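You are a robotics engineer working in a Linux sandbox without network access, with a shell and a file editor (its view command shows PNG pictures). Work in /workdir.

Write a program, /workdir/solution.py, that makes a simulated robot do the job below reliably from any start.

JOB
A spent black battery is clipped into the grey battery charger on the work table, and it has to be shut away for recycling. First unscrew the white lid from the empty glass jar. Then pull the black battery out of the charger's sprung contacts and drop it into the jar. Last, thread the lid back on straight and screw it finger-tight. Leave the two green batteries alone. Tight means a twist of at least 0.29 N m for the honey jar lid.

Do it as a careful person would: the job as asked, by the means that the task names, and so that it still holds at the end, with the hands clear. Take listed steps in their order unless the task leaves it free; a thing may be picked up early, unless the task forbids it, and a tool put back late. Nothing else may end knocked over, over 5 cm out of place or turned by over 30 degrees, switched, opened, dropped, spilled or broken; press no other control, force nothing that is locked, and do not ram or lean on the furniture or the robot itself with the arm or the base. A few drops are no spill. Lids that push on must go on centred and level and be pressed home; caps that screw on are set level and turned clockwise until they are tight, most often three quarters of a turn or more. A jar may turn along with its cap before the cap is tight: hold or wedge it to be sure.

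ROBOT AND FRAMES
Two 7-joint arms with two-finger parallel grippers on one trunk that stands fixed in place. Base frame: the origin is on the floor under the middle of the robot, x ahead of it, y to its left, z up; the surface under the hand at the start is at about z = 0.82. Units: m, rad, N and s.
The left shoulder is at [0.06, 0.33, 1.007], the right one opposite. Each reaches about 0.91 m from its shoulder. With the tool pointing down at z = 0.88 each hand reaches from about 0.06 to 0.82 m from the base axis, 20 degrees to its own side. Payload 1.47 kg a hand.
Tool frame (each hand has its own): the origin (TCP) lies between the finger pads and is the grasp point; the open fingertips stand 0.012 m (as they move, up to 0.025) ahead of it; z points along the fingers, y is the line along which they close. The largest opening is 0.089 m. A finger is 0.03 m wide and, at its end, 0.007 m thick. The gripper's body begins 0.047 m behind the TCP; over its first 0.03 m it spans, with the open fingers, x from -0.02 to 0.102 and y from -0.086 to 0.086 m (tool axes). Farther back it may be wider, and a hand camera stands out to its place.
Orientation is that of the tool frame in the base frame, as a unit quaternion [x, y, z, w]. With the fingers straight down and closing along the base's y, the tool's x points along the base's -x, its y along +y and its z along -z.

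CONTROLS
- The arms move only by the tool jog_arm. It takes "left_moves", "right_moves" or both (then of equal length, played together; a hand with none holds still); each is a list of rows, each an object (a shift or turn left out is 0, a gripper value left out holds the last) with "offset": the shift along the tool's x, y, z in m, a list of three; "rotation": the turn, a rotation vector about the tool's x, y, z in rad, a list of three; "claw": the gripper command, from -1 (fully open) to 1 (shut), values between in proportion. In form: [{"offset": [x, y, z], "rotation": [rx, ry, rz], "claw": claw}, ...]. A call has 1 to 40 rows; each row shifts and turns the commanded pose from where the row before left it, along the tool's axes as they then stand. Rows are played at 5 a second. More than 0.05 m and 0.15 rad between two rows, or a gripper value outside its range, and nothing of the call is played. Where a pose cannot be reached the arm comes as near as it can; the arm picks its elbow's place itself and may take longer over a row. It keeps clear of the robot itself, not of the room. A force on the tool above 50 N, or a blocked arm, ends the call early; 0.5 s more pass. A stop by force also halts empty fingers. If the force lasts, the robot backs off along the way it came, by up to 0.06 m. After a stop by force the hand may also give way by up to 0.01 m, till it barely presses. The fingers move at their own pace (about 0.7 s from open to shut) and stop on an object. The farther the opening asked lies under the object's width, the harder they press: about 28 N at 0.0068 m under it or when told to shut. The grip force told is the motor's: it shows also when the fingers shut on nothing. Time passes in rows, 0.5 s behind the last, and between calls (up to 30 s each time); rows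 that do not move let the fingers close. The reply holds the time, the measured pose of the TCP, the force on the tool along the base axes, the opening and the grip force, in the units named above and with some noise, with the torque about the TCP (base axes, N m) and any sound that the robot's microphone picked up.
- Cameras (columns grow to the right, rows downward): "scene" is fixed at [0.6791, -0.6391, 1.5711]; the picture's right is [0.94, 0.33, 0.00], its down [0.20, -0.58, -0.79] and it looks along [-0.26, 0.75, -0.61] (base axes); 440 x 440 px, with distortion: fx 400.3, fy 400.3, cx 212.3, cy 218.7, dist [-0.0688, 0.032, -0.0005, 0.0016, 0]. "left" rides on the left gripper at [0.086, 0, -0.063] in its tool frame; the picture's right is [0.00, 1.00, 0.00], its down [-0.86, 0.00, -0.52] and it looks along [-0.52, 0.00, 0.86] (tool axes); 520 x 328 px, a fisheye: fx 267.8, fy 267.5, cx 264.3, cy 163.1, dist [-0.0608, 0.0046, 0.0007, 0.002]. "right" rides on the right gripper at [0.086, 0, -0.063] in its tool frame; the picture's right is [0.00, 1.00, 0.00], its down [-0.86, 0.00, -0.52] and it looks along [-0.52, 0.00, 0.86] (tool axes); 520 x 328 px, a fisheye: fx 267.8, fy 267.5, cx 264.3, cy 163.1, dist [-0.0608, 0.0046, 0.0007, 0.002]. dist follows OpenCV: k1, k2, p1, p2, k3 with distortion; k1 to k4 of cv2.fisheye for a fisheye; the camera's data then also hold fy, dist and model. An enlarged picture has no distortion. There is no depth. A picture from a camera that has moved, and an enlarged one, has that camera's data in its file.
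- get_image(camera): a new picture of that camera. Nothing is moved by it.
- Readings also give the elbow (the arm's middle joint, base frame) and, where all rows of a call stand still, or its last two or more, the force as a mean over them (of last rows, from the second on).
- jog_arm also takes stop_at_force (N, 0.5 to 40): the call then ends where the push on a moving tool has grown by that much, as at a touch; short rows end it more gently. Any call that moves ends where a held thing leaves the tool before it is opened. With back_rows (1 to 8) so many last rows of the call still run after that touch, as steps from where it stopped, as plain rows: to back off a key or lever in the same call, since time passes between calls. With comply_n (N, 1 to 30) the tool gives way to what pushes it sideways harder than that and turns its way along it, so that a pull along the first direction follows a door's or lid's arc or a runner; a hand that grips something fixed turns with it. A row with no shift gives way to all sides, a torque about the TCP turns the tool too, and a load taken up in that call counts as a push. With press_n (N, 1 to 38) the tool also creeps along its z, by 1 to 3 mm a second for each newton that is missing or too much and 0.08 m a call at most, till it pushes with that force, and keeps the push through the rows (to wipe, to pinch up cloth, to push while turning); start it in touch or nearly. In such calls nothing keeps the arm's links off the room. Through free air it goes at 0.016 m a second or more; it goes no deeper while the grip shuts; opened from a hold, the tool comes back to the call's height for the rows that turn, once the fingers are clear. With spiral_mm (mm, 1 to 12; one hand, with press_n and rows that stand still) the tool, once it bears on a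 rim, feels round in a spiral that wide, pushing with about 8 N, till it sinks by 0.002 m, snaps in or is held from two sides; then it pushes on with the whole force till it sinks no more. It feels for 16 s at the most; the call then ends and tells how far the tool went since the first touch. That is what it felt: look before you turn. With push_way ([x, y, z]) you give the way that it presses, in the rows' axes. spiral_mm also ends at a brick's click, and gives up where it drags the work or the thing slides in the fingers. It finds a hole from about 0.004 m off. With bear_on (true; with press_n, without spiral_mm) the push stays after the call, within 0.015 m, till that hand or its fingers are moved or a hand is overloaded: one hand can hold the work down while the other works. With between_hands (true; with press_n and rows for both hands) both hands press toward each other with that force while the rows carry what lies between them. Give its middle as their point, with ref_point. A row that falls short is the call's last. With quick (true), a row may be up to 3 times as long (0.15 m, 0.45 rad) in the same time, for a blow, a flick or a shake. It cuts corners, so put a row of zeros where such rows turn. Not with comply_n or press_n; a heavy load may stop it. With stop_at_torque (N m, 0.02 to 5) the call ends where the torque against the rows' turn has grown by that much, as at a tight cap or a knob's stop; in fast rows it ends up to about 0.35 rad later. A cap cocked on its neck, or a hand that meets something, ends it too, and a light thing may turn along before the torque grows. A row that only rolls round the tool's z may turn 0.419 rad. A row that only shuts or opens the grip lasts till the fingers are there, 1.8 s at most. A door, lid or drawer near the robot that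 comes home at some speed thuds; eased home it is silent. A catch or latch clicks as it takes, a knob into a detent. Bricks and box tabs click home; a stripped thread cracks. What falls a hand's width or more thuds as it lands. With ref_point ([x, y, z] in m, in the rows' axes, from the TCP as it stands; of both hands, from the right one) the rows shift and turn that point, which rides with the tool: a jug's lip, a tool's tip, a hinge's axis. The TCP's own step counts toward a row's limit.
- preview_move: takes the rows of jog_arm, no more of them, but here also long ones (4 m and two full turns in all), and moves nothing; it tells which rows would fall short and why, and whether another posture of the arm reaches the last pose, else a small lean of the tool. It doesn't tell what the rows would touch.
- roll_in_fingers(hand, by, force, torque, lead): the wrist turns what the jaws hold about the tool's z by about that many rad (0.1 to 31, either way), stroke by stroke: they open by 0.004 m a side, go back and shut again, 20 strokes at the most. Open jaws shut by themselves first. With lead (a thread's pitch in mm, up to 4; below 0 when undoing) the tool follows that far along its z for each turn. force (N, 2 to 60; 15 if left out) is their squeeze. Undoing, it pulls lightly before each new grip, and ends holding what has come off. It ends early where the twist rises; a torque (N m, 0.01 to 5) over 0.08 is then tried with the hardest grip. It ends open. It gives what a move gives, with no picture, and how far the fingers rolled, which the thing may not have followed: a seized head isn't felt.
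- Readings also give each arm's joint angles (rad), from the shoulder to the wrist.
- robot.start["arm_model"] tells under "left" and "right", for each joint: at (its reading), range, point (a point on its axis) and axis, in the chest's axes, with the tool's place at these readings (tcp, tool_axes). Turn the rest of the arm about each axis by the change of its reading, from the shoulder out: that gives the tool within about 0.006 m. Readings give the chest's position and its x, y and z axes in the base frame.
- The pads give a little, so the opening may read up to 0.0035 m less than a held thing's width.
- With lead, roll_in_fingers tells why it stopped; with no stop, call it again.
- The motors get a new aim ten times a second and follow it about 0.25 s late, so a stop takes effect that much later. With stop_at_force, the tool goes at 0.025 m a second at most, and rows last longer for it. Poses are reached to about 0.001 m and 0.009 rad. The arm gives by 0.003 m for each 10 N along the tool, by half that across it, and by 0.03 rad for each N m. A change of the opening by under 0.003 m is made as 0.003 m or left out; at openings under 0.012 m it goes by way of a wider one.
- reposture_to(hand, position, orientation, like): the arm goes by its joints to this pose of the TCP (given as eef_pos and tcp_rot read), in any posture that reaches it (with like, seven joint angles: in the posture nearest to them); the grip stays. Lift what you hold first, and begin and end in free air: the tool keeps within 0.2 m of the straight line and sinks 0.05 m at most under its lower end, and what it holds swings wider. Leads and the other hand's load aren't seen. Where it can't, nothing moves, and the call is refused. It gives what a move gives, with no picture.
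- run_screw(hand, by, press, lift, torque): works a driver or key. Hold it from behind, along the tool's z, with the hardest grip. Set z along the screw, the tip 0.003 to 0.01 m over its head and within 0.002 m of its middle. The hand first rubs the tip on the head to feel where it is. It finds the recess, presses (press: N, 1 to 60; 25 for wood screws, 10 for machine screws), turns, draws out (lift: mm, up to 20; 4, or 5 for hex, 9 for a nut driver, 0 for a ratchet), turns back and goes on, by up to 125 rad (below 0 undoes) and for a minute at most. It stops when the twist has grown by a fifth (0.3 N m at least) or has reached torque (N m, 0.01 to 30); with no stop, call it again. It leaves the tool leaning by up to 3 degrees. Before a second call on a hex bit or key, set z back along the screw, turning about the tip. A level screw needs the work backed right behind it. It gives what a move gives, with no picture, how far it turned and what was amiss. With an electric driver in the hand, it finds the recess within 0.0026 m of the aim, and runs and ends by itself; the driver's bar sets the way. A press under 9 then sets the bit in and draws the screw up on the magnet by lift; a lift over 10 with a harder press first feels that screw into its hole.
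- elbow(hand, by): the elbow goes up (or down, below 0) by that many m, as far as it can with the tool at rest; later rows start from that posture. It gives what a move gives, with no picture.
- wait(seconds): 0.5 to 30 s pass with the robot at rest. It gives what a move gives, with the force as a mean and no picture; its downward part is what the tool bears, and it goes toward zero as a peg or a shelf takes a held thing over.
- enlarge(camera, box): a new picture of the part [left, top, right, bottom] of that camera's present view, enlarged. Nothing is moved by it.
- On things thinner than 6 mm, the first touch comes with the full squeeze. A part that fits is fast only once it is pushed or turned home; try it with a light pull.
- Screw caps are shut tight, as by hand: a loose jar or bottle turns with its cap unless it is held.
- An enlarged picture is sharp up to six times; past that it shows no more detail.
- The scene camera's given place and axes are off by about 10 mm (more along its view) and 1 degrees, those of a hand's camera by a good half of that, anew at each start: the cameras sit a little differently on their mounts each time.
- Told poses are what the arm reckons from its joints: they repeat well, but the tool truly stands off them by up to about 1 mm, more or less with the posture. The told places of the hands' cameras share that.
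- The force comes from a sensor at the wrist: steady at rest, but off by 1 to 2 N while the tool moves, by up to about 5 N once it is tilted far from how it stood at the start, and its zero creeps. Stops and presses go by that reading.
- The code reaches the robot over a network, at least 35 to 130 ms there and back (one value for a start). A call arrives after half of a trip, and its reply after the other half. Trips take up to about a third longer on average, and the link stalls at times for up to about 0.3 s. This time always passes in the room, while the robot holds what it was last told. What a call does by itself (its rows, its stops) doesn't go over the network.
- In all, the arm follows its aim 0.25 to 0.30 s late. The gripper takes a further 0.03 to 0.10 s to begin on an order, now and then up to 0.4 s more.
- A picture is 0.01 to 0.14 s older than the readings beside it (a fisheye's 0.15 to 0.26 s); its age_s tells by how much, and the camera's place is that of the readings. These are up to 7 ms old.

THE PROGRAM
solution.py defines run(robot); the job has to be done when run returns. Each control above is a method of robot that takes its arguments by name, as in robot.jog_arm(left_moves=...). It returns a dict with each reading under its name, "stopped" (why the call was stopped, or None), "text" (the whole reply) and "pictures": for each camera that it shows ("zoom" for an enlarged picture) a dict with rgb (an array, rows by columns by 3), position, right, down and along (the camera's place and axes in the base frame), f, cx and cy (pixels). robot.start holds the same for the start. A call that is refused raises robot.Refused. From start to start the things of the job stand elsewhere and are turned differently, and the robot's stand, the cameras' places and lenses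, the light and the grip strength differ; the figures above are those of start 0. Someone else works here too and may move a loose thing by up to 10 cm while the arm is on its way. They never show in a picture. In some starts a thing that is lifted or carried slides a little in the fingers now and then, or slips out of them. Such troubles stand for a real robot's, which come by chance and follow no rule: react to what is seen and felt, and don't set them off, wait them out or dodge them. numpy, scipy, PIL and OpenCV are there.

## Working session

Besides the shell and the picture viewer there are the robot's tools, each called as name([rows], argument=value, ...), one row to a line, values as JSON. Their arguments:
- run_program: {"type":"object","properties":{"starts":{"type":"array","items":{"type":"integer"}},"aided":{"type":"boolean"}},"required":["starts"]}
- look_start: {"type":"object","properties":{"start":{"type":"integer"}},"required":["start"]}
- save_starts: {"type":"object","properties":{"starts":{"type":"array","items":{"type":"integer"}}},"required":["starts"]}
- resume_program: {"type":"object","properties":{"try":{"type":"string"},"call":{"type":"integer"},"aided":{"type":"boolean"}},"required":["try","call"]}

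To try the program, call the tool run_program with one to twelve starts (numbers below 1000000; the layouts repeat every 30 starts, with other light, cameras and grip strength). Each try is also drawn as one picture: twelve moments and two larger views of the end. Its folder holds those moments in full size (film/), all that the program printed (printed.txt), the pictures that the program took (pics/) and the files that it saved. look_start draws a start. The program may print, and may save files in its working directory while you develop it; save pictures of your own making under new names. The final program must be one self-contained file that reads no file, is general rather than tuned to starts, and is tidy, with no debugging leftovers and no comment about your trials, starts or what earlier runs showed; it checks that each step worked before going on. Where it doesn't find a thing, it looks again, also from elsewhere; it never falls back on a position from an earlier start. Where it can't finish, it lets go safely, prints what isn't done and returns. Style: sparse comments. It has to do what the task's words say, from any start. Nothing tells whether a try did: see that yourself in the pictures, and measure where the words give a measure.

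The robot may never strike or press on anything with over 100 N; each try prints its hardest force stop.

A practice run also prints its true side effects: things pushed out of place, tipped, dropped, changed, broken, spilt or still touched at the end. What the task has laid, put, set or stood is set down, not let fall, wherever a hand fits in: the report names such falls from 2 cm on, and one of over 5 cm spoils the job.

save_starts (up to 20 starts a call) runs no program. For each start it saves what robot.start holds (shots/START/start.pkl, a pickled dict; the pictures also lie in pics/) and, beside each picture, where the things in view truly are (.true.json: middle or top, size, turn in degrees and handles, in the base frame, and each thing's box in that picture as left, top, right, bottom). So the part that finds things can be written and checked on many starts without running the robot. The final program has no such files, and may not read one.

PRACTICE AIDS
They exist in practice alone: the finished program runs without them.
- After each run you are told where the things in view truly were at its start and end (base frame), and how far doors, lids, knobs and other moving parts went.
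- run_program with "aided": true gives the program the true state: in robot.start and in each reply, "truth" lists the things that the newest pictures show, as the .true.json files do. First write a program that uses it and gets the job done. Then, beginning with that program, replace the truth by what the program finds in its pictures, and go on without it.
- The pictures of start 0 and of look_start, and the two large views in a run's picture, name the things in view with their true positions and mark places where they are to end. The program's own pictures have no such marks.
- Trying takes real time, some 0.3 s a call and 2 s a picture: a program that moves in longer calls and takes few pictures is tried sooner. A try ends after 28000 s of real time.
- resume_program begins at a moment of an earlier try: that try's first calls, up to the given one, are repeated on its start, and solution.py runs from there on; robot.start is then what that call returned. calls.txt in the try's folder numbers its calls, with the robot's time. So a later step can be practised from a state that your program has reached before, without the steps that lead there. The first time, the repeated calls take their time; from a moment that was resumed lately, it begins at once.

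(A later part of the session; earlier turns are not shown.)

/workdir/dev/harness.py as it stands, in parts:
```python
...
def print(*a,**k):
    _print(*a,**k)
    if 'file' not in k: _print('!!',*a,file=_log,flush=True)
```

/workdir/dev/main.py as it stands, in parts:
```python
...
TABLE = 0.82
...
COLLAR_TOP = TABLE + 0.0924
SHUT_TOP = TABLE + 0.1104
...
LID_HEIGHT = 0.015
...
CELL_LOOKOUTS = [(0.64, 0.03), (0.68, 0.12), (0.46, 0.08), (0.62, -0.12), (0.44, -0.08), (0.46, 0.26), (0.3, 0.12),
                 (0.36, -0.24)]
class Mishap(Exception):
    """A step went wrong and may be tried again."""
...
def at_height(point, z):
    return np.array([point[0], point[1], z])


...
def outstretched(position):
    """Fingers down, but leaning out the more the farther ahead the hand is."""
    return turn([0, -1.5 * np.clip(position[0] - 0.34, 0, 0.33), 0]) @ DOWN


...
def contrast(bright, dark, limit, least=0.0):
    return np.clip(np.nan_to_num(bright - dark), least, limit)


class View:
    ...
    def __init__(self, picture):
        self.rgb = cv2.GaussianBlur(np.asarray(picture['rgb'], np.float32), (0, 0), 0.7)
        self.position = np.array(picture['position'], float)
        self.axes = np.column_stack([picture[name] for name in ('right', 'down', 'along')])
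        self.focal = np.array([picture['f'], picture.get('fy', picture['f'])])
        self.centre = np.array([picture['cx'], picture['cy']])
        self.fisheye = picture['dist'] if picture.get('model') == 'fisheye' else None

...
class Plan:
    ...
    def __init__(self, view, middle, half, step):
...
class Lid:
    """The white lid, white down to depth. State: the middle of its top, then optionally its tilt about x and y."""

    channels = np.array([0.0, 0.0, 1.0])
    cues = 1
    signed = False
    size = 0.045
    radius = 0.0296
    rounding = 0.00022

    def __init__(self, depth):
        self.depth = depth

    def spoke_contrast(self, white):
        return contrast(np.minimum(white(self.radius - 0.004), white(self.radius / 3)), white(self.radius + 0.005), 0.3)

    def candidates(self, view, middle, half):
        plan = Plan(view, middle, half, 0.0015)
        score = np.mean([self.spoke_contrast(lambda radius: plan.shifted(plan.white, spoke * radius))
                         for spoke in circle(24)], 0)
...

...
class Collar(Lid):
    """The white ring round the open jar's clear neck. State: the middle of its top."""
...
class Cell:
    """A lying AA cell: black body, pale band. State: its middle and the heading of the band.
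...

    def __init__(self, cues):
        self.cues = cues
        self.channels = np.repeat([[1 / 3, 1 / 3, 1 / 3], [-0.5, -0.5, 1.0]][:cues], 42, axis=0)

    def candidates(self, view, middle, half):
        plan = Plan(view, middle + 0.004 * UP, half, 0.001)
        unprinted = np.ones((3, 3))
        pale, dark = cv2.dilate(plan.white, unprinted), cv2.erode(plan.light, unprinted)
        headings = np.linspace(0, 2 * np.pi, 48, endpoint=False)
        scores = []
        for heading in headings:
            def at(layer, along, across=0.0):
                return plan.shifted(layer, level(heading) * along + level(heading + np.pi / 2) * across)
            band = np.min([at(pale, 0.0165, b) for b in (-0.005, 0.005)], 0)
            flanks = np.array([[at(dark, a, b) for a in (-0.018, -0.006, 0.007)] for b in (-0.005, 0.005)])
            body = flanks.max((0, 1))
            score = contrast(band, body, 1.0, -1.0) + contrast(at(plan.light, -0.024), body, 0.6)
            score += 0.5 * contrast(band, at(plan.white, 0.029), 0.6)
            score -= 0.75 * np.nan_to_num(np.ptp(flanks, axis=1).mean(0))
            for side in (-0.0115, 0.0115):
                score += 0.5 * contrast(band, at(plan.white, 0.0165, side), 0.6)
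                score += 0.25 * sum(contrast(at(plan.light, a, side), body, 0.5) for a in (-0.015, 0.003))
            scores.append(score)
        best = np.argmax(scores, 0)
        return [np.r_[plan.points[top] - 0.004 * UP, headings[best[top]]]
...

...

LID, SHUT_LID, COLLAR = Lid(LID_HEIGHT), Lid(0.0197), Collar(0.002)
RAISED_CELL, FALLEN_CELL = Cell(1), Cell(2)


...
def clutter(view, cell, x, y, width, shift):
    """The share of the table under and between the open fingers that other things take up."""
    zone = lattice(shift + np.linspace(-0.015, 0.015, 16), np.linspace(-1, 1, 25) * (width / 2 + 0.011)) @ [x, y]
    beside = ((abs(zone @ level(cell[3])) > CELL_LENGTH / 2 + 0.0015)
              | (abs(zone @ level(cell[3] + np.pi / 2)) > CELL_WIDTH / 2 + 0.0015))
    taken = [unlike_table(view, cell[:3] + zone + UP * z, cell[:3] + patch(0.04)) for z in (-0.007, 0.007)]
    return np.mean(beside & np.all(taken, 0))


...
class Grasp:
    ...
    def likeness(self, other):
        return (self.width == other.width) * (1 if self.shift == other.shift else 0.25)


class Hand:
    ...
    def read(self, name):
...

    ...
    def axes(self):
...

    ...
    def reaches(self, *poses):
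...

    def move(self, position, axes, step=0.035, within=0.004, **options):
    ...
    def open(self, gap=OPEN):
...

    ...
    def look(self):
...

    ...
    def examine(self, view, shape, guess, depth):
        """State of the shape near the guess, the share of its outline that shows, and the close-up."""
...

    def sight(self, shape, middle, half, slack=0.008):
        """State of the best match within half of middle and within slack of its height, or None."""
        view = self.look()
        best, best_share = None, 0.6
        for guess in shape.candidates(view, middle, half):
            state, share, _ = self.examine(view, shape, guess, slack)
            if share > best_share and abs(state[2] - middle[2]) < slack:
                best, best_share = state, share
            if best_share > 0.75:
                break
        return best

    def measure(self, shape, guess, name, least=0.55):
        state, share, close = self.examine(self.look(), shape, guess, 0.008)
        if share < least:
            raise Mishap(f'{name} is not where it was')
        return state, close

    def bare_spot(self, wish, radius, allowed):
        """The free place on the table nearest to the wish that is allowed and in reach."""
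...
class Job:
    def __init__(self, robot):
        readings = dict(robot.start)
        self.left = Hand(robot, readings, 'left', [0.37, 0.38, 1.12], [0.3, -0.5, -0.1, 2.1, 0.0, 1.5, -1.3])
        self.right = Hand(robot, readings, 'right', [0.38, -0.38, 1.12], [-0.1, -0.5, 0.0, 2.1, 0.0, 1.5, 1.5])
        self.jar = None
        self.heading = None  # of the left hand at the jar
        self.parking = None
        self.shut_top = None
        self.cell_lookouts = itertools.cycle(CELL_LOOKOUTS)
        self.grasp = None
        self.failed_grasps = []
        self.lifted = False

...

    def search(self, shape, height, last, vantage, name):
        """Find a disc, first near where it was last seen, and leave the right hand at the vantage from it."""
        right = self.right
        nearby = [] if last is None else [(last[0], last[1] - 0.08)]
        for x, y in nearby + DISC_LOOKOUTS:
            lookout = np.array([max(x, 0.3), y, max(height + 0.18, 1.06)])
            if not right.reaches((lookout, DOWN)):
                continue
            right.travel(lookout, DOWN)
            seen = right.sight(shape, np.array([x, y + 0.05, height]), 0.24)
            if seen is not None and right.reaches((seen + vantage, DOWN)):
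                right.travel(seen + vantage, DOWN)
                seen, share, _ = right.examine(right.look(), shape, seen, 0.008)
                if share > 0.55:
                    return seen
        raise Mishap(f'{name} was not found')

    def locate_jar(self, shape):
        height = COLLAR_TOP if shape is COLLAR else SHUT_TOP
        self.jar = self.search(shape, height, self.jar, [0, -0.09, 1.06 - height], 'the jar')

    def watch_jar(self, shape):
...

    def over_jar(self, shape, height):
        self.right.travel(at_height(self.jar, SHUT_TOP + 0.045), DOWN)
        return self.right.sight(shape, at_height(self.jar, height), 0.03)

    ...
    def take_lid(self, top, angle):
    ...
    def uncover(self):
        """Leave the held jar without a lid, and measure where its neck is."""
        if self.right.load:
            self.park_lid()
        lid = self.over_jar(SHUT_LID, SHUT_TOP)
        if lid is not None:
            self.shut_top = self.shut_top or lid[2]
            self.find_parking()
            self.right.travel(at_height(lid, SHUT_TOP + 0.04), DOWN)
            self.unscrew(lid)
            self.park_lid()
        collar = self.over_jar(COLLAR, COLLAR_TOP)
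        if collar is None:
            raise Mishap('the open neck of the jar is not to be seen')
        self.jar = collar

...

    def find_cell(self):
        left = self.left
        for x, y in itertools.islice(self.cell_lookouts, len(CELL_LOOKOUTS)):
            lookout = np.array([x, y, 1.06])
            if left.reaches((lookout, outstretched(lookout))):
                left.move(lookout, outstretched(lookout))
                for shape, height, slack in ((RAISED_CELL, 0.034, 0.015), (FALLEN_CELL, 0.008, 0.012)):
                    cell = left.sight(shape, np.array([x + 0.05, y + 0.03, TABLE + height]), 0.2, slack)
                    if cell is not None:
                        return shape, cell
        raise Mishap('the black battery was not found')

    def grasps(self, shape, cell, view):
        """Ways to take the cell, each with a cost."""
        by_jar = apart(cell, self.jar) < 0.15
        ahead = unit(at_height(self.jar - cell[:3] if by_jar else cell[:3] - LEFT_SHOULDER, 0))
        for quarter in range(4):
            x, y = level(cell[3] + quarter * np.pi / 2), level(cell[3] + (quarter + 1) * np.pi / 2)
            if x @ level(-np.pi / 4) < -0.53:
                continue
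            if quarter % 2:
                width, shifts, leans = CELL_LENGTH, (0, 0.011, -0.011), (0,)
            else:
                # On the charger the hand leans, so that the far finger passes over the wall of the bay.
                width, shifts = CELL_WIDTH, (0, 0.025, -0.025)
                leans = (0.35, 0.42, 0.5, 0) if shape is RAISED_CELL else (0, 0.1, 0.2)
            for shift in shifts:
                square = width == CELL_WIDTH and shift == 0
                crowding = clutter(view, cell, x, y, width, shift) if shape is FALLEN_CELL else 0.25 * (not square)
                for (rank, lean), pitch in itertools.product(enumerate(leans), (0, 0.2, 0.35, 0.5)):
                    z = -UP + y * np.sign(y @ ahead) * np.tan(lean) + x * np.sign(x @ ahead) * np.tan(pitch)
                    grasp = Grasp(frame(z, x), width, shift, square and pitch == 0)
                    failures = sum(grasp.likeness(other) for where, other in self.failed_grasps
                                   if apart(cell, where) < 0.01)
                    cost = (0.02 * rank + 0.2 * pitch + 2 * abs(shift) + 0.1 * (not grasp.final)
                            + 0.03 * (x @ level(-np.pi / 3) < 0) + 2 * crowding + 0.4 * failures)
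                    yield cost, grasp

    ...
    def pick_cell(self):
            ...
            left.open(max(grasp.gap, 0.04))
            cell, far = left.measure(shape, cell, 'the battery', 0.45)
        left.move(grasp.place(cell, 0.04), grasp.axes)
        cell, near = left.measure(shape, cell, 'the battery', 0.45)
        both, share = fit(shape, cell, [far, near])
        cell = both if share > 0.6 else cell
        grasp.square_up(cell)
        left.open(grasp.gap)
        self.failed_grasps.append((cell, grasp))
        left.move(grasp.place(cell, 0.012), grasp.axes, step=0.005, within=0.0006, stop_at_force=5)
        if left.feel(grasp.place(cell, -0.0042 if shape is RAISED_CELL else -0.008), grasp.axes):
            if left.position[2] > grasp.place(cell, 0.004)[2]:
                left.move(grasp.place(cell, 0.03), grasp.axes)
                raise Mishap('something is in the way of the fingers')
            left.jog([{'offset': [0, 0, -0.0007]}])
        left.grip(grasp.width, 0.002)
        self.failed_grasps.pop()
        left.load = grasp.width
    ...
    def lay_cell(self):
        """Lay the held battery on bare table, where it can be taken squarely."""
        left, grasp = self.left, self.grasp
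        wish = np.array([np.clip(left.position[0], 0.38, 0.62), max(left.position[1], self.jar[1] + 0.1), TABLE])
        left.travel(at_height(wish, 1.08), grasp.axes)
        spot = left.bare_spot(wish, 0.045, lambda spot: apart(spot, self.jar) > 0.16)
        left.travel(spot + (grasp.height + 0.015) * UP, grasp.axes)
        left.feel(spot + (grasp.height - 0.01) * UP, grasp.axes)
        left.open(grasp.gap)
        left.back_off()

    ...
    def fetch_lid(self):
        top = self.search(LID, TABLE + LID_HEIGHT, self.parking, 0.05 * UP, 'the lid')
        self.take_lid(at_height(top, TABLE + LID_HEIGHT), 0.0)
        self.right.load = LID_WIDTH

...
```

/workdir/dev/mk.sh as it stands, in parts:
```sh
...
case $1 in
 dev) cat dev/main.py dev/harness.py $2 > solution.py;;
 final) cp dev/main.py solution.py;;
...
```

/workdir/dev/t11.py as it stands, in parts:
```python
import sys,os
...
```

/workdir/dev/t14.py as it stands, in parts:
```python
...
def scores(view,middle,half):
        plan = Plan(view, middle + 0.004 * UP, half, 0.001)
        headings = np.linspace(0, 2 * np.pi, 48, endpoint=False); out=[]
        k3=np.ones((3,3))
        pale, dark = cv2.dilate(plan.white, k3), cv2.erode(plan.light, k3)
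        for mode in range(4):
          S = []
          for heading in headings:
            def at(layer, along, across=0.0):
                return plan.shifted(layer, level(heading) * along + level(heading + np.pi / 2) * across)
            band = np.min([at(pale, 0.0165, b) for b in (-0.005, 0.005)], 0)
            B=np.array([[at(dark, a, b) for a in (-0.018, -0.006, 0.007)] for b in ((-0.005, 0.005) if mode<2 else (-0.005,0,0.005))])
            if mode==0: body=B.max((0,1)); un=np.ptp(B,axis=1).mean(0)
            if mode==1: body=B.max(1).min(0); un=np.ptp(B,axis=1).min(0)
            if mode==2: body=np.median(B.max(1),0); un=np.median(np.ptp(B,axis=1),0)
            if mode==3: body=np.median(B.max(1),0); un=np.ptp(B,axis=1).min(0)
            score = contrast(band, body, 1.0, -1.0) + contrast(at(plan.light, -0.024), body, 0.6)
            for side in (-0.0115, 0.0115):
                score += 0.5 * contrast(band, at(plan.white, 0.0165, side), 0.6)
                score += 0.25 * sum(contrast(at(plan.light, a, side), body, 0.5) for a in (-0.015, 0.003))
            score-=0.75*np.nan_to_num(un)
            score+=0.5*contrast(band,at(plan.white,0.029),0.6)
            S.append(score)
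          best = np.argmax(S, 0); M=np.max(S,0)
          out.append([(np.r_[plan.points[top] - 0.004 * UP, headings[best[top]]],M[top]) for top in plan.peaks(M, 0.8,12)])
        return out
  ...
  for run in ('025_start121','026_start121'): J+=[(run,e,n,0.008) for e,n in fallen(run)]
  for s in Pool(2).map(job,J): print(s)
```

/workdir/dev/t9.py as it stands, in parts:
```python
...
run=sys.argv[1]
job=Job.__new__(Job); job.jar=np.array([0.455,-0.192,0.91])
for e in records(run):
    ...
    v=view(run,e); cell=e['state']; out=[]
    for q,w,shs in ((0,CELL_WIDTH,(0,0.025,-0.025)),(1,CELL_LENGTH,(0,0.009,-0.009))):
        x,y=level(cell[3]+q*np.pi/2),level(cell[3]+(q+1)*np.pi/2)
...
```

```bash
cd /workdir/dev; python - <<'EOF'
s=open('t14.py').read()
a=s.index("            B=np.array"); b=s.index("            score = contrast(band, body")
s=s[:a]+"""            B=np.array([[at(dark, a, b) for a in (-0.018, -0.006, 0.007)] for b in ((-0.005, 0.005) if mode<3 else (-0.005,0,0.005))])
            q=(0.12,0.25,0.4,0.15)[mode]; mix=lambda X: (1-q)*X.min(0)+q*X.max(0)
            body=mix(B.max(1)); un=mix(np.ptp(B,axis=1))
"""+s[b:]
s=s.replace("for s in Pool(2).map(job,J): print(s)","R=Pool(2).map(job,J)\n  for m in range(4): print(m,' '.join(s.split(' | ')[m+1].split(':')[0] for s in R[:12]),'||',' '.join(s.split(' | ')[m+1].split(':')[0] for s in R[12:]))")
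open('t15.py','w').write(s)
EOF
python t15.py
```

```text
0 0 1 0 1 0 0 1 0 1 0 0 2 || 0 0 0 2 0 0 0 1 2 0 0 0 0 0 0 0 0 7 0 0 0 - 0 0 0 4 - 3 - - 0 0 0 1 0
1 0 1 0 1 0 0 1 0 0 0 0 2 || 0 0 0 1 0 0 0 1 2 0 0 0 0 0 0 0 0 8 0 0 0 - 0 0 0 4 - 1 0 - 0 0 0 2 0
2 0 0 0 0 0 0 0 0 0 0 0 1 || 0 0 0 0 0 0 0 1 5 0 0 0 0 0 0 0 0 10 0 0 0 - 0 0 0 5 - 1 0 - 0 0 0 3 0
3 0 1 0 1 0 1 0 0 1 0 0 1 || 0 0 0 0 0 0 0 2 - 0 0 0 - 0 0 0 0 6 0 0 0 - 0 0 0 7 - 1 1 - 0 0 0 1 0
```

```bash
cd /workdir; python - <<'EOF'
s=open('dev/main.py').read()
def rep(a,b,n=1):
    global s
    assert s.count(a)==n,(a,s.count(a))
    s=s.replace(a,b)
rep('''            body = flanks.max((0, 1))
''','''            body = darker(flanks.max(1))
''')
rep("np.nan_to_num(np.ptp(flanks, axis=1).mean(0))","np.nan_to_num(darker(np.ptp(flanks, axis=1)))")
rep('''        scores = []
        for heading in headings:
''','''        scores = []

        def darker(flanks):  # lettering may cover one flank
            return (2 * flanks.min(0) + flanks.max(0)) / 3

        for heading in headings:
''')
rep('''    signed = False
    size = 0.045
''','''    signed = False
    size = 0.045
    slack = 0.008
''')
rep('''    def __init__(self, depth):
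        self.depth = depth
''','''    def __init__(self, height, depth):
        self.height, self.depth = height, depth
''')
rep('''    def __init__(self, cues):
        self.cues = cues
''','''    def __init__(self, height, slack, cues):
        self.height, self.slack, self.cues = height, slack, cues
''')
rep('''LID, SHUT_LID, COLLAR = Lid(LID_HEIGHT), Lid(0.0197), Collar(0.002)
RAISED_CELL, FALLEN_CELL = Cell(1), Cell(2)
''','''LID = Lid(TABLE + LID_HEIGHT, LID_HEIGHT)
SHUT_LID = Lid(SHUT_TOP, 0.0197)
COLLAR = Collar(COLLAR_TOP, 0.002)
RAISED_CELL = Cell(TABLE + 0.034, 0.015, cues=1)
FALLEN_CELL = Cell(TABLE + 0.008, 0.012, cues=2)
''')
rep(s[s.index("    def sight(self"):s.index("    def measure(self")],'''    def sight(self, shapes, middle, half):
        """Shape and state of the best match within half of middle and near its usual height, or two Nones."""
        view = self.look()
        best, best_share = (None, None), 0.6
        for shape in shapes:
            for guess in shape.candidates(view, at_height(middle, shape.height), half):
                state, share, _ = self.examine(view, shape, guess, shape.slack)
                if share > best_share and abs(state[2] - shape.height) < shape.slack:
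                    best, best_share = (shape, state), share
                if best_share > 0.75:
                    return best
        return best

''')
rep("def search(self, shape, height, last, vantage, name)","def search(self, shape, last, vantage, name)")
rep("max(height + 0.18, 1.06)","max(shape.height + 0.18, 1.06)")
rep("seen = right.sight(shape, np.array([x, y + 0.05, height]), 0.24)","_, seen = right.sight([shape], (x, y + 0.05), 0.24)")
rep('''        height = COLLAR_TOP if shape is COLLAR else SHUT_TOP
        self.jar = self.search(shape, height, self.jar, [0, -0.09, 1.06 - height], 'the jar')
''','''        self.jar = self.search(shape, self.jar, [0, -0.09, 1.06 - shape.height], 'the jar')
''')
rep("self.search(LID, TABLE + LID_HEIGHT, self.parking,","self.search(LID, self.parking,")
rep("self.take_lid(at_height(top, TABLE + LID_HEIGHT), 0.0)","self.take_lid(at_height(top, LID.height), 0.0)")
rep("def over_jar(self, shape, height)","def over_jar(self, shape)")
rep("return self.right.sight(shape, at_height(self.jar, height), 0.03)","return self.right.sight([shape], self.jar, 0.03)[1]")
rep("self.over_jar(SHUT_LID, SHUT_TOP)","self.over_jar(SHUT_LID)",2)
rep("self.over_jar(COLLAR, COLLAR_TOP)","self.over_jar(COLLAR)")
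rep(s[s.index("    def find_cell(self"):s.index("    def grasps(self")],'''    def find_cell(self):
        """Look first where the battery last lay, then from the lookouts, going on where the last search ended."""
        left = self.left
        nearby = [] if self.cell is None else [(np.clip(self.cell[0] - 0.03, 0.3, 0.66), self.cell[1] - 0.04)]
        self.cell = None
        for x, y in itertools.chain(nearby, itertools.islice(self.cell_lookouts, len(CELL_LOOKOUTS))):
            lookout = np.array([x, y, 1.06])
            if left.reaches((lookout, outstretched(lookout))):
                left.move(lookout, outstretched(lookout))
                shape, cell = left.sight([RAISED_CELL, FALLEN_CELL], (x + 0.05, y + 0.03), 0.2)
                if cell is not None:
                    return shape, cell
        raise Mishap('the black battery was not found')

''')
rep('''        self.cell_lookouts =''','''        self.cell = None
        self.cell_lookouts =''')
rep('''        self.failed_grasps.append((cell, grasp))
''','''        self.cell = cell
        self.failed_grasps.append((cell, grasp))
''')
rep('''        spot = left.bare_spot(wish, 0.045''','''        self.cell = spot = left.bare_spot(wish, 0.045''')
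rep('''        return (self.width == other.width) * (1 if self.shift == other.shift else 0.25)
''','''        same = self.shift == other.shift and self.axes[:, 2] @ other.axes[:, 2] > 0.97
        return (self.width == other.width) * (1 if same else 0.25)
''')
rep("(width / 2 + 0.011)) @ [x, y]","(width / 2 + 0.015)) @ [x, y]")
rep("CELL_LENGTH / 2 + 0.0015)","CELL_LENGTH / 2 + 0.0025)")
rep("CELL_WIDTH / 2 + 0.0015))","CELL_WIDTH / 2 + 0.0025))")
rep("+ 2 * crowding +","+ 3 * crowding +")
rep("else 0.25 * (not square)","else 0.15 * (not square)")
open('dev/main.py','w').write(s)
EOF
cd dev; sed -i 's/0.009,-0.009/0.011,-0.011/; s/job.jar=np.array(\[0.455,-0.192,0.91\])/job.jar=np.array([0.364,-0.172,0.91]); job.failed_grasps=[]/; s/e\[.share.\]<0.6/e["share"]<0.6 or e["depth"]>0.01 or not 0.1<e["pose"][0][2]-0.83<0.16/' t9.py; python t9.py 026_start121 | awk '{k=$2$3; if(k!=p)print; p=k}' | cut -c1-110; python t9.py 025_start121 | awk '{k=$2$3; if(k!=p)print; p=k}' | cut -c1-110
```

```text
14 [ 0.631 -0.01 ] 0.0 0.0 0.01 0.0 0.0 0.01 best 0.01 0.0145 [ 0. -0.  0.]
297 [ 0.514 -0.073] 0.0 0.0 0.0 0.0 0.0 0.0 best 0.0 0.0145 [ 0. -0.  0.]
299 [ 0.515 -0.073] 0.0 0.0 0.0 0.0 0.0 0.0 best 0.0 0.0145 [ 0. -0.  0.]
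315 [ 0.436 -0.078] 0.0 0.02 0.0 0.01 0.0 0.02 best 0.0 0.0145 [-0. -0.  0.]
317 [ 0.435 -0.078] 0.0 0.0 0.0 0.0 0.0 0.0 best 0.0 0.0145 [-0. -0.  0.]
382 [ 0.494 -0.073] 0.0 0.0 0.0 0.0 0.0 0.0 best 0.0 0.0145 [-0. -0.  0.]
432 [ 0.477 -0.153] 0.0 0.0 0.0 0.0 0.0 0.0 best 0.0 0.0145 [ 0. -0.  0.]
434 [ 0.476 -0.153] 0.0 0.0 0.0 0.0 0.0 0.0 best 0.0 0.0145 [ 0. -0.  0.]
455 [0.557 0.13 ] 0.2 0.0 0.46 0.11 0.19 0.24 best 0.15 0.0145 [ 0.     0.025 -0.   ]
489 [0.404 0.115] 0.0 0.0 0.04 0.02 0.0 0.02 best 0.0 0.0145 [-0. -0.  0.]
491 [0.404 0.116] 0.0 0.0 0.05 0.03 0.01 0.03 best 0.0 0.0145 [-0. -0.  0.]
555 [0.42  0.033] 0.0 0.01 0.0 0.0 0.0 0.0 best 0.0 0.0145 [ 0. -0.  0.]
593 [ 0.538 -0.014] 0.11 0.08 0.02 0.03 0.16 0.0 best 0.12 0.05 [-0.011  0.003 -0.   ]
627 [ 0.539 -0.014] 0.09 0.06 0.02 0.02 0.13 0.0 best 0.12 0.05 [-0.011  0.003 -0.   ]
694 [0.52  0.003] 0.0 0.0 0.0 0.0 0.0 0.0 best 0.0 0.0145 [-0. -0.  0.]
696 [0.52  0.002] 0.0 0.0 0.0 0.0 0.0 0.0 best 0.0 0.0145 [-0. -0.  0.]
728 [0.545 0.009] 0.03 0.19 0.0 0.04 0.16 0.0 best 0.1 0.0145 [-0. -0.  0.]
762 [0.554 0.009] 0.08 0.3 0.02 0.1 0.28 0.0 best 0.14 0.05 [-0.011  0.001 -0.   ]
861 [ 0.396 -0.055] 0.0 0.02 0.0 0.01 0.01 0.02 best 0.0 0.0145 [ 0. -0.  0.]
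1042 [ 0.427 -0.025] 0.0 0.0 0.0 0.0 0.0 0.0 best 0.0 0.0145 [ 0. -0.  0.]
1044 [ 0.428 -0.025] 0.0 0.0 0.0 0.0 0.0 0.0 best 0.0 0.0145 [ 0. -0.  0.]
14 [0.696 0.029] 0.28 0.3 0.3 0.21 0.0 0.59 best 0.13 0.05 [-0.011  0.    -0.   ]
16 [0.696 0.03 ] 0.28 0.32 0.32 0.21 0.0 0.58 best 0.12 0.05 [-0.011  0.    -0.   ]
51 [0.634 0.029] 0.0 0.0 0.0 0.0 0.0 0.0 best 0.0 0.0145 [-0. -0.  0.]
70 [ 0.697 -0.001] 0.28 0.3 0.09 0.15 0.0 0.42 best 0.12 0.05 [-0.011 -0.    -0.   ]
89 [ 0.634 -0.001] 0.0 0.0 0.01 0.0 0.0 0.0 best 0.01 0.0145 [-0. -0.  0.]
155 [0.619 0.025] 0.0 0.0 0.0 0.0 0.0 0.0 best 0.0 0.0145 [-0. -0.  0.]
179 [0.698 0.024] 0.28 0.32 0.3 0.22 0.0 0.58 best 0.12 0.05 [-0.011  0.    -0.   ]
198 [0.632 0.024] 0.0 0.0 0.0 0.0 0.0 0.0 best 0.0 0.0145 [-0. -0.  0.]
222 [0.699 0.012] 0.28 0.32 0.22 0.19 0.0 0.51 best 0.12 0.05 [-0.011 -0.    -0.   ]
224 [0.698 0.012] 0.28 0.32 0.22 0.19 0.0 0.51 best 0.12 0.05 [-0.011 -0.    -0.   ]
305 [0.632 0.013] 0.0 0.0 0.0 0.0 0.0 0.0 best 0.0 0.0145 [-0. -0.  0.]
307 [0.633 0.013] 0.0 0.0 0.01 0.01 0.0 0.01 best 0.01 0.0145 [-0. -0.  0.]
340 [ 0.605 -0.006] 0.0 0.0 0.0 0.0 0.0 0.01 best 0.0 0.0145 [ 0. -0.  0.]
375 [0.636 0.03 ] 0.0 0.0 0.0 0.0 0.0 0.0 best 0.0 0.0145 [ 0. -0.  0.]
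472 [0.67  0.069] 0.0 0.12 0.0 0.01 0.1 0.0 best 0.0 0.0145 [ 0. -0.  0.]
602 [0.671 0.069] 0.0 0.1 0.0 0.0 0.1 0.0 best 0.0 0.0145 [ 0. -0.  0.]
```

```bash
cd /workdir && ls dev && wc -l dev/main.py && cat dev/mk.sh && sed -n 1,380p dev/main.py
```

```text
a2.py
a5.py
a6.py
b1.png
b2.png
b3.png
c1.py
c2.py
c3.py
cal.pkl
cat.py
dump.py
e1.py
e10.py
e2.py
e3.py
e4.py
e5.py
e6.py
e7.py
e8.py
e9.py
f_0_-0.35.png
f_0_-1.png
f_0_0.45.png
f_3_-0.35.png
f_3_-1.png
f_3_0.45.png
front.png
front2.png
harness.py
j.png
k1.py
lg.sh
lib.py
list.py
m_left.png
m_left2.png
m_scene.png
main.py
main_v1.py
main_v2.py
mk.sh
mont.py
p_held.png
p_heldL.png
p_left_-0.35.png
p_left_-1.png
p_left_0.3.png
p_lid.png
p_open.png
p_open2.png
p_openL.png
p_right_-0.35.png
p_right_-1.png
p_right_0.3.png
p_table.png
rec.py
side.png
t1.py
t10.py
t11.py
t12.py
t13.py
t14.py
t15.py
t2.py
t3.py
t4.py
t5.py
t6.py
t7.py
t8.py
t9.py
v.png
v2.png
vis.py
x_112.py
x_a.py
x_break.py
x_drops.py
x_lid.py
x_slip.py
1056 dev/main.py
#!/bin/bash
# mk.sh dev | final | eN
cd /workdir
case $1 in
 dev) cat dev/main.py dev/harness.py $2 > solution.py;;
 final) cp dev/main.py solution.py;;
 *) cat dev/lib.py dev/$1.py > solution.py;;
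esac
"""Unscrew the jar's lid, drop the black battery into the jar and screw the lid back on.

The left hand holds the jar and fetches the battery; the right hand works the lid.
"""
import copy
import itertools

import cv2
import numpy as np
from scipy.optimize import least_squares
from scipy.spatial.transform import Rotation

UP = np.array([0.0, 0.0, 1.0])
TABLE = 0.82
LEFT_SHOULDER = np.array([0.06, 0.33, 1.007])

JAR_WIDTH = 0.069
JAR_GRIP = TABLE + 0.066
RIM = TABLE + 0.108
COLLAR_TOP = TABLE + 0.0924
SHUT_TOP = TABLE + 0.1104
LID_WIDTH = 0.059
LID_HEIGHT = 0.015
LID_GRIP = 0.0085  # TCP above the top of the lid
THREAD_PITCH = 0.004
THREAD_RISE = 0.0035
TIGHT = 0.45
CELL_WIDTH = 0.0145
CELL_LENGTH = 0.05

OPEN = 0.089
CARRY = 0.965
SIDE_PITCH = np.radians(12)
ATTEMPTS = 6
DISC_LOOKOUTS = [(0.38, -0.22), (0.38, -0.02), (0.38, -0.42), (0.52, -0.1), (0.3, 0.08), (0.52, -0.4), (0.38, -0.6)]
CELL_LOOKOUTS = [(0.64, 0.03), (0.68, 0.12), (0.46, 0.08), (0.62, -0.12), (0.44, -0.08), (0.46, 0.26), (0.3, 0.12),
                 (0.36, -0.24)]


class Mishap(Exception):
    """A step went wrong and may be tried again."""


# Geometry

def unit(vector):
    return np.asarray(vector, float) / np.linalg.norm(vector)


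def turn(vector):
    return Rotation.from_rotvec(vector).as_matrix()


def turn_of(matrix):
    return Rotation.from_matrix(matrix).as_rotvec()


def level(heading):
    return np.array([np.cos(heading), np.sin(heading), 0.0])


def at_height(point, z):
    return np.array([point[0], point[1], z])


def apart(a, b):
    return np.hypot(a[0] - b[0], a[1] - b[1])


def frame(z, x):
    z = unit(z)
    x = unit(x - z * (x @ z))
    return np.column_stack([x, np.cross(z, x), z])


def aim(heading, pitch):
    """Tool axes that point along a heading, pitched down, with the camera on top."""
    ahead = level(heading)
    return frame(ahead * np.cos(pitch) - UP * np.sin(pitch), ahead * np.sin(pitch) + UP * np.cos(pitch))


def circle(count, first=0.0):
    angles = first + np.linspace(0, 2 * np.pi, count, endpoint=False)
    return np.column_stack([np.cos(angles), np.sin(angles), np.zeros(count)])


def lattice(*ranges):
    return np.stack(np.meshgrid(*ranges, indexing='ij'), -1).reshape(-1, len(ranges))


def patch(radius, step=0.002):
    steps = np.arange(-radius, radius + step, step)
    points = lattice(steps, steps, [0.0])
    return points[np.linalg.norm(points, axis=1) <= radius]


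def fingertip(gap):
    """How far the fingertips stand ahead of the TCP at this opening."""
    return np.sqrt(0.055 ** 2 - (gap / 2 - 0.009) ** 2) - 0.030


DOWN = aim(-np.pi / 2, np.pi / 2)


def outstretched(position):
    """Fingers down, but leaning out the more the farther ahead the hand is."""
    return turn([0, -1.5 * np.clip(position[0] - 0.34, 0, 0.33), 0]) @ DOWN


# Pictures

def sample(image, pixels):
    flat = np.asarray(pixels, np.float32).reshape(-1, 1, 2)
    parts = [cv2.remap(image, flat[i:i + 30000], None, cv2.INTER_LINEAR,
                       borderMode=cv2.BORDER_CONSTANT, borderValue=(np.nan,) * 3)
             for i in range(0, len(flat), 30000)]
    return np.concatenate(parts).reshape(pixels.shape[:-1] + image.shape[2:])


def contrast(bright, dark, limit, least=0.0):
    return np.clip(np.nan_to_num(bright - dark), least, limit)


class View:
    """A hand camera's picture and the place it was taken from."""

    def __init__(self, picture):
        self.rgb = cv2.GaussianBlur(np.asarray(picture['rgb'], np.float32), (0, 0), 0.7)
        self.position = np.array(picture['position'], float)
        self.axes = np.column_stack([picture[name] for name in ('right', 'down', 'along')])
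        self.focal = np.array([picture['f'], picture.get('fy', picture['f'])])
        self.centre = np.array([picture['cx'], picture['cy']])
        self.fisheye = picture['dist'] if picture.get('model') == 'fisheye' else None

    def remounted(self, error):
        view = copy.copy(self)
        view.position = self.position + self.axes @ error[:3]
        view.axes = self.axes @ turn(error[3:])
        return view

    def project(self, points):
        local = (points - self.position) @ self.axes
        if self.fisheye is None:
            return local[..., :2] / np.maximum(local[..., 2:], 1e-6) * self.focal + self.centre
        radius = np.linalg.norm(local[..., :2], axis=-1, keepdims=True) + 1e-12
        angle = np.arctan2(radius, local[..., 2:])
        bent = angle * (1 + sum(k * angle ** (2 * i + 2) for i, k in enumerate(self.fisheye)))
        return local[..., :2] * bent / radius * self.focal + self.centre

    def colours(self, points):
        return sample(self.rgb, self.project(points))

    def normals(self, points, tangents, brighter):
        """Pixels of outline points, and their unit normals toward the brighter side."""
        pixels = self.project(points)
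        along = self.project(points + 1e-4 * tangents) - pixels
        across = np.stack([along[:, 1], -along[:, 0]], -1)
        across /= np.linalg.norm(across, axis=1, keepdims=True) + 1e-12
        side = ((self.project(points + 1e-4 * brighter) - pixels) * across).sum(1, keepdims=True)
        return pixels, across * np.sign(side)

    def agreement(self, outline, shifts, channels, probe, limit, signed=True):
        """How well the outline lies on rising edges after each of the shifts; probe in pixels."""
        image = np.log(cv2.GaussianBlur(self.rgb, (0, 0), 0.4 * probe) + 20)
        across = self.normals(*outline)[1] * probe
        pixels = self.project(outline[0] + shifts[:, None])
        rise = contrast(*[(sample(image, pixels + way) * channels).sum(-1) for way in (across, -across)], limit, -limit)
        return (rise if signed else abs(rise)).sum(1)

    def edges(self, outline, channels, reach, signed=True):
        """The strongest rising edge within reach pixels of each outline point."""
        pixels, normals = self.normals(*outline)
        steps = np.arange(-reach - 1, reach + 1.01, 0.5)
        profile = (sample(self.rgb, pixels + normals * steps[:, None, None]) * channels).sum(-1).T
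        rise = np.nan_to_num(profile[:, 4:] - profile[:, :-4])
        rise = rise if signed else abs(rise)
        peak = np.clip(rise.argmax(1), 1, rise.shape[1] - 2)
        before, top, after = (rise[np.arange(len(peak)), peak + i] for i in (-1, 0, 1))
        fraction = np.clip(0.5 * (before - after) / np.minimum(before - 2 * top + after, -1e-6), -1, 1)
        return pixels + normals * (steps[peak + 2] + 0.5 * fraction)[:, None], normals, top


class Plan:
    """A picture laid flat on a level plane, as log brightness of its weakest and strongest channel."""

    def __init__(self, view, middle, half, step):
        self.step = step
        self.margin = int(0.04 / step)
        count = int(half / step) + self.margin
        steps = np.arange(-count, count + 1) * step
        points = middle + np.stack(np.meshgrid(steps, steps, [0.0], indexing='ij'), -1)[:, :, 0]
        rgb = view.colours(points)
        self.white, self.light = np.log(rgb.min(-1) + 15), np.log(rgb.max(-1) + 15)
        self.points = self.shifted(points, np.zeros(2))

    def shifted(self, layer, offset):
        row, column = self.margin + np.round(offset[:2] / self.step).astype(int)
        size = len(layer) - 2 * self.margin
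        return layer[row:row + size, column:column + size]

    def peaks(self, score, floor, count):
        score = score.astype(np.float32)
        width = 2 * int(0.006 / self.step) + 1
        tops = np.argwhere((score >= cv2.dilate(score, np.ones((width, width)))) & (score > floor))
        chosen = []
        for top in sorted(map(tuple, tops), key=lambda index: -score[index]):
            if all(apart(self.points[top], self.points[other]) > 0.01 for other in chosen):
                chosen.append(top)
            if len(chosen) == count:
                break
        return chosen


class Lid:
    """The white lid, white down to depth. State: the middle of its top, then optionally its tilt about x and y."""

    channels = np.array([0.0, 0.0, 1.0])
    cues = 1
    signed = False
    size = 0.045
    slack = 0.008
    radius = 0.0296
    rounding = 0.00022

    def __init__(self, height, depth):
        self.height, self.depth = height, depth

    def spoke_contrast(self, white):
        return contrast(np.minimum(white(self.radius - 0.004), white(self.radius / 3)), white(self.radius + 0.005), 0.3)

    def candidates(self, view, middle, half):
        plan = Plan(view, middle, half, 0.0015)
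        score = np.mean([self.spoke_contrast(lambda radius: plan.shifted(plan.white, spoke * radius))
                         for spoke in circle(24)], 0)
        return [plan.points[top] for top in plan.peaks(score, 0.1, 5)]

    def variants(self, state):
        if len(state) == 3:
            return [state]
        return [state + np.r_[0, 0, 0, tilt, 0] for tilt in np.linspace(-0.4, 0.4, 17)]

    def outline(self, state, view):
        axes = turn(np.r_[state[3:], 0.0]) if len(state) > 3 else np.eye(3)
        toward = (view.position - state[:3]) @ axes
        spokes = circle(60, np.arctan2(toward[1], toward[0])) @ axes.T
        spokes = np.r_[spokes, spokes[:11], spokes[-10:]]
        points = state[:3] + spokes * self.radius
        points[:60] -= (spokes[:60] + axes[:, 2]) * self.rounding
        points[60:] -= axes[:, 2] * self.depth
        return points, np.cross(axes[:, 2], spokes), -spokes

    def looks_right(self, state, view):
        face = view.colours(state[:3] + patch(0.8 * self.radius, 0.004))
        return np.mean(face.min(-1) > 0.6 * np.nanmax(face)) > 0.8


class Collar(Lid):
    """The white ring round the open jar's clear neck. State: the middle of its top."""

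    signed = True
    bore = 0.0266

    def spoke_contrast(self, white):
        beside = np.maximum(white(self.bore - 0.005), white(self.radius + 0.005))
        return contrast(white((self.radius + self.bore) / 2), beside, 0.3)

    def outline(self, state, view):
        toward = view.position - state
        spokes = circle(60, np.arctan2(toward[1], toward[0]))
        near = spokes @ toward > 1e-9
        outer = state + spokes * self.radius - np.outer(near, UP) * self.depth
        inner = state + spokes[near] * self.bore
        return np.r_[outer, inner], np.cross(UP, np.r_[spokes, spokes[near]]), np.r_[-spokes, spokes[near]]

    def looks_right(self, state, view):
        return not super().looks_right(state, view)


class Cell:
    """A lying AA cell: black body, pale band. State: its middle and the heading of the band.

    Its outline is traced by brightness and, with two cues, again by being less yellow than the wood.
    """

    signed = True
    size = 0.04
    radius, band, foot, end = 0.0075, 0.0112, -0.023, 0.0245

    def __init__(self, height, slack, cues):
        self.height, self.slack, self.cues = height, slack, cues
        self.channels = np.repeat([[1 / 3, 1 / 3, 1 / 3], [-0.5, -0.5, 1.0]][:cues], 42, axis=0)

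    def candidates(self, view, middle, half):
        plan = Plan(view, middle + 0.004 * UP, half, 0.001)
        unprinted = np.ones((3, 3))
        pale, dark = cv2.dilate(plan.white, unprinted), cv2.erode(plan.light, unprinted)
        headings = np.linspace(0, 2 * np.pi, 48, endpoint=False)
        scores = []

        def darker(flanks):  # lettering may cover one flank
            return (2 * flanks.min(0) + flanks.max(0)) / 3

        for heading in headings:
            def at(layer, along, across=0.0):
                return plan.shifted(layer, level(heading) * along + level(heading + np.pi / 2) * across)
            band = np.min([at(pale, 0.0165, b) for b in (-0.005, 0.005)], 0)
            flanks = np.array([[at(dark, a, b) for a in (-0.018, -0.006, 0.007)] for b in (-0.005, 0.005)])
            body = darker(flanks.max(1))
            score = contrast(band, body, 1.0, -1.0) + contrast(at(plan.light, -0.024), body, 0.6)
            score += 0.5 * contrast(band, at(plan.white, 0.029), 0.6)
            score -= 0.75 * np.nan_to_num(darker(np.ptp(flanks, axis=1)))
            for side in (-0.0115, 0.0115):
                score += 0.5 * contrast(band, at(plan.white, 0.0165, side), 0.6)
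                score += 0.25 * sum(contrast(at(plan.light, a, side), body, 0.5) for a in (-0.015, 0.003))
            scores.append(score)
        best = np.argmax(scores, 0)
        return [np.r_[plan.points[top] - 0.004 * UP, headings[best[top]]]
                for top in plan.peaks(np.max(scores, 0), 1.1, 7)]

    def variants(self, state):
        return [state + np.r_[0, 0, 0, swing] for swing in np.linspace(-0.24, 0.24, 9)]

    def bearings(self, state, view):
        axis = level(state[3])
        toward = view.position - state[:3]
        toward -= axis * (toward @ axis)
        return axis, unit(toward), np.cross(axis, unit(toward)), np.linalg.norm(toward)

    def outline(self, state, view):
        axis, toward, across, distance = self.bearings(state, view)
        near = self.radius / distance
        rows = []
        for dark, rings in ((1, (self.band, self.foot)), (-1, (self.end, -self.end)))[:self.cues]:
            for side in (1, -1):
                flank = side * across * np.sqrt(1 - near ** 2) + toward * near
                rows += [(axis * a + flank * self.radius, axis, -flank) for a in np.linspace(0.013, 0.020, 6)]
                rows += [(axis * a + flank * self.radius, axis, dark * flank) for a in np.linspace(-0.02, 0.008, 6)]
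            for a in rings:
                for angle in np.linspace(-1, 1, 9):
                    spoke = toward * np.cos(angle) + across * np.sin(angle)
                    tangent = across * np.cos(angle) - toward * np.sin(angle)
                    rows.append((axis * a + spoke * self.radius, tangent, dark * np.sign(a) * axis))
        points, tangents, brighter = map(np.array, zip(*rows))
        return points + state[:3], tangents, brighter

    def looks_right(self, state, view):
        axis, toward, across, _ = self.bearings(state, view)
        arc = [(toward * np.cos(angle) + across * np.sin(angle)) * self.radius for angle in np.linspace(-1, 1, 7)]
        body, band = (view.colours(np.array([state[:3] + axis * a + spoke for a in stations for spoke in arc]))
                      for stations in (np.linspace(-0.02, 0.008, 9), (0.013, 0.016, 0.019)))
        pale = np.percentile(band.min(-1), 70)
        return np.percentile(body.max(-1), 30) < 0.55 * pale and np.median(np.ptp(body, axis=-1)) < 0.15 * pale


LID = Lid(TABLE + LID_HEIGHT, LID_HEIGHT)
SHUT_LID = Lid(SHUT_TOP, 0.0197)
COLLAR = Collar(COLLAR_TOP, 0.002)
RAISED_CELL = Cell(TABLE + 0.034, 0.015, cues=1)
FALLEN_CELL = Cell(TABLE + 0.008, 0.012, cues=2)


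def align(shape, guess, view, depth):
    """The state near the guess, and within depth along the line of sight, that agrees best with the picture."""
    ray = guess[:3] - view.position
    across = np.arange(-0.007, 0.0071, 0.001)
    shifts = lattice(across, across, np.linspace(-depth, depth, 9)) @ frame(ray, view.axes[:, 0]).T
    probe = 0.001 * view.focal[0] / np.linalg.norm(ray)
    states = shape.variants(guess)
    scores = np.array([view.agreement(shape.outline(state, view), shifts, shape.channels, probe, 0.4, shape.signed)
                       for state in states])
    state, shift = np.unravel_index(scores.argmax(), scores.shape)
    return np.r_[states[state][:3] + shifts[shift], states[state][3:]]


def fit(shape, state, views):
    """Fit a shape's outline to the edges in the views; also gives the share of it that was seen."""
    for reach in (0.0016, 0.001, 0.0007):
        found = []
        for view in views:
            scale = view.focal[0] / np.linalg.norm(state[:3] - view.position)
```

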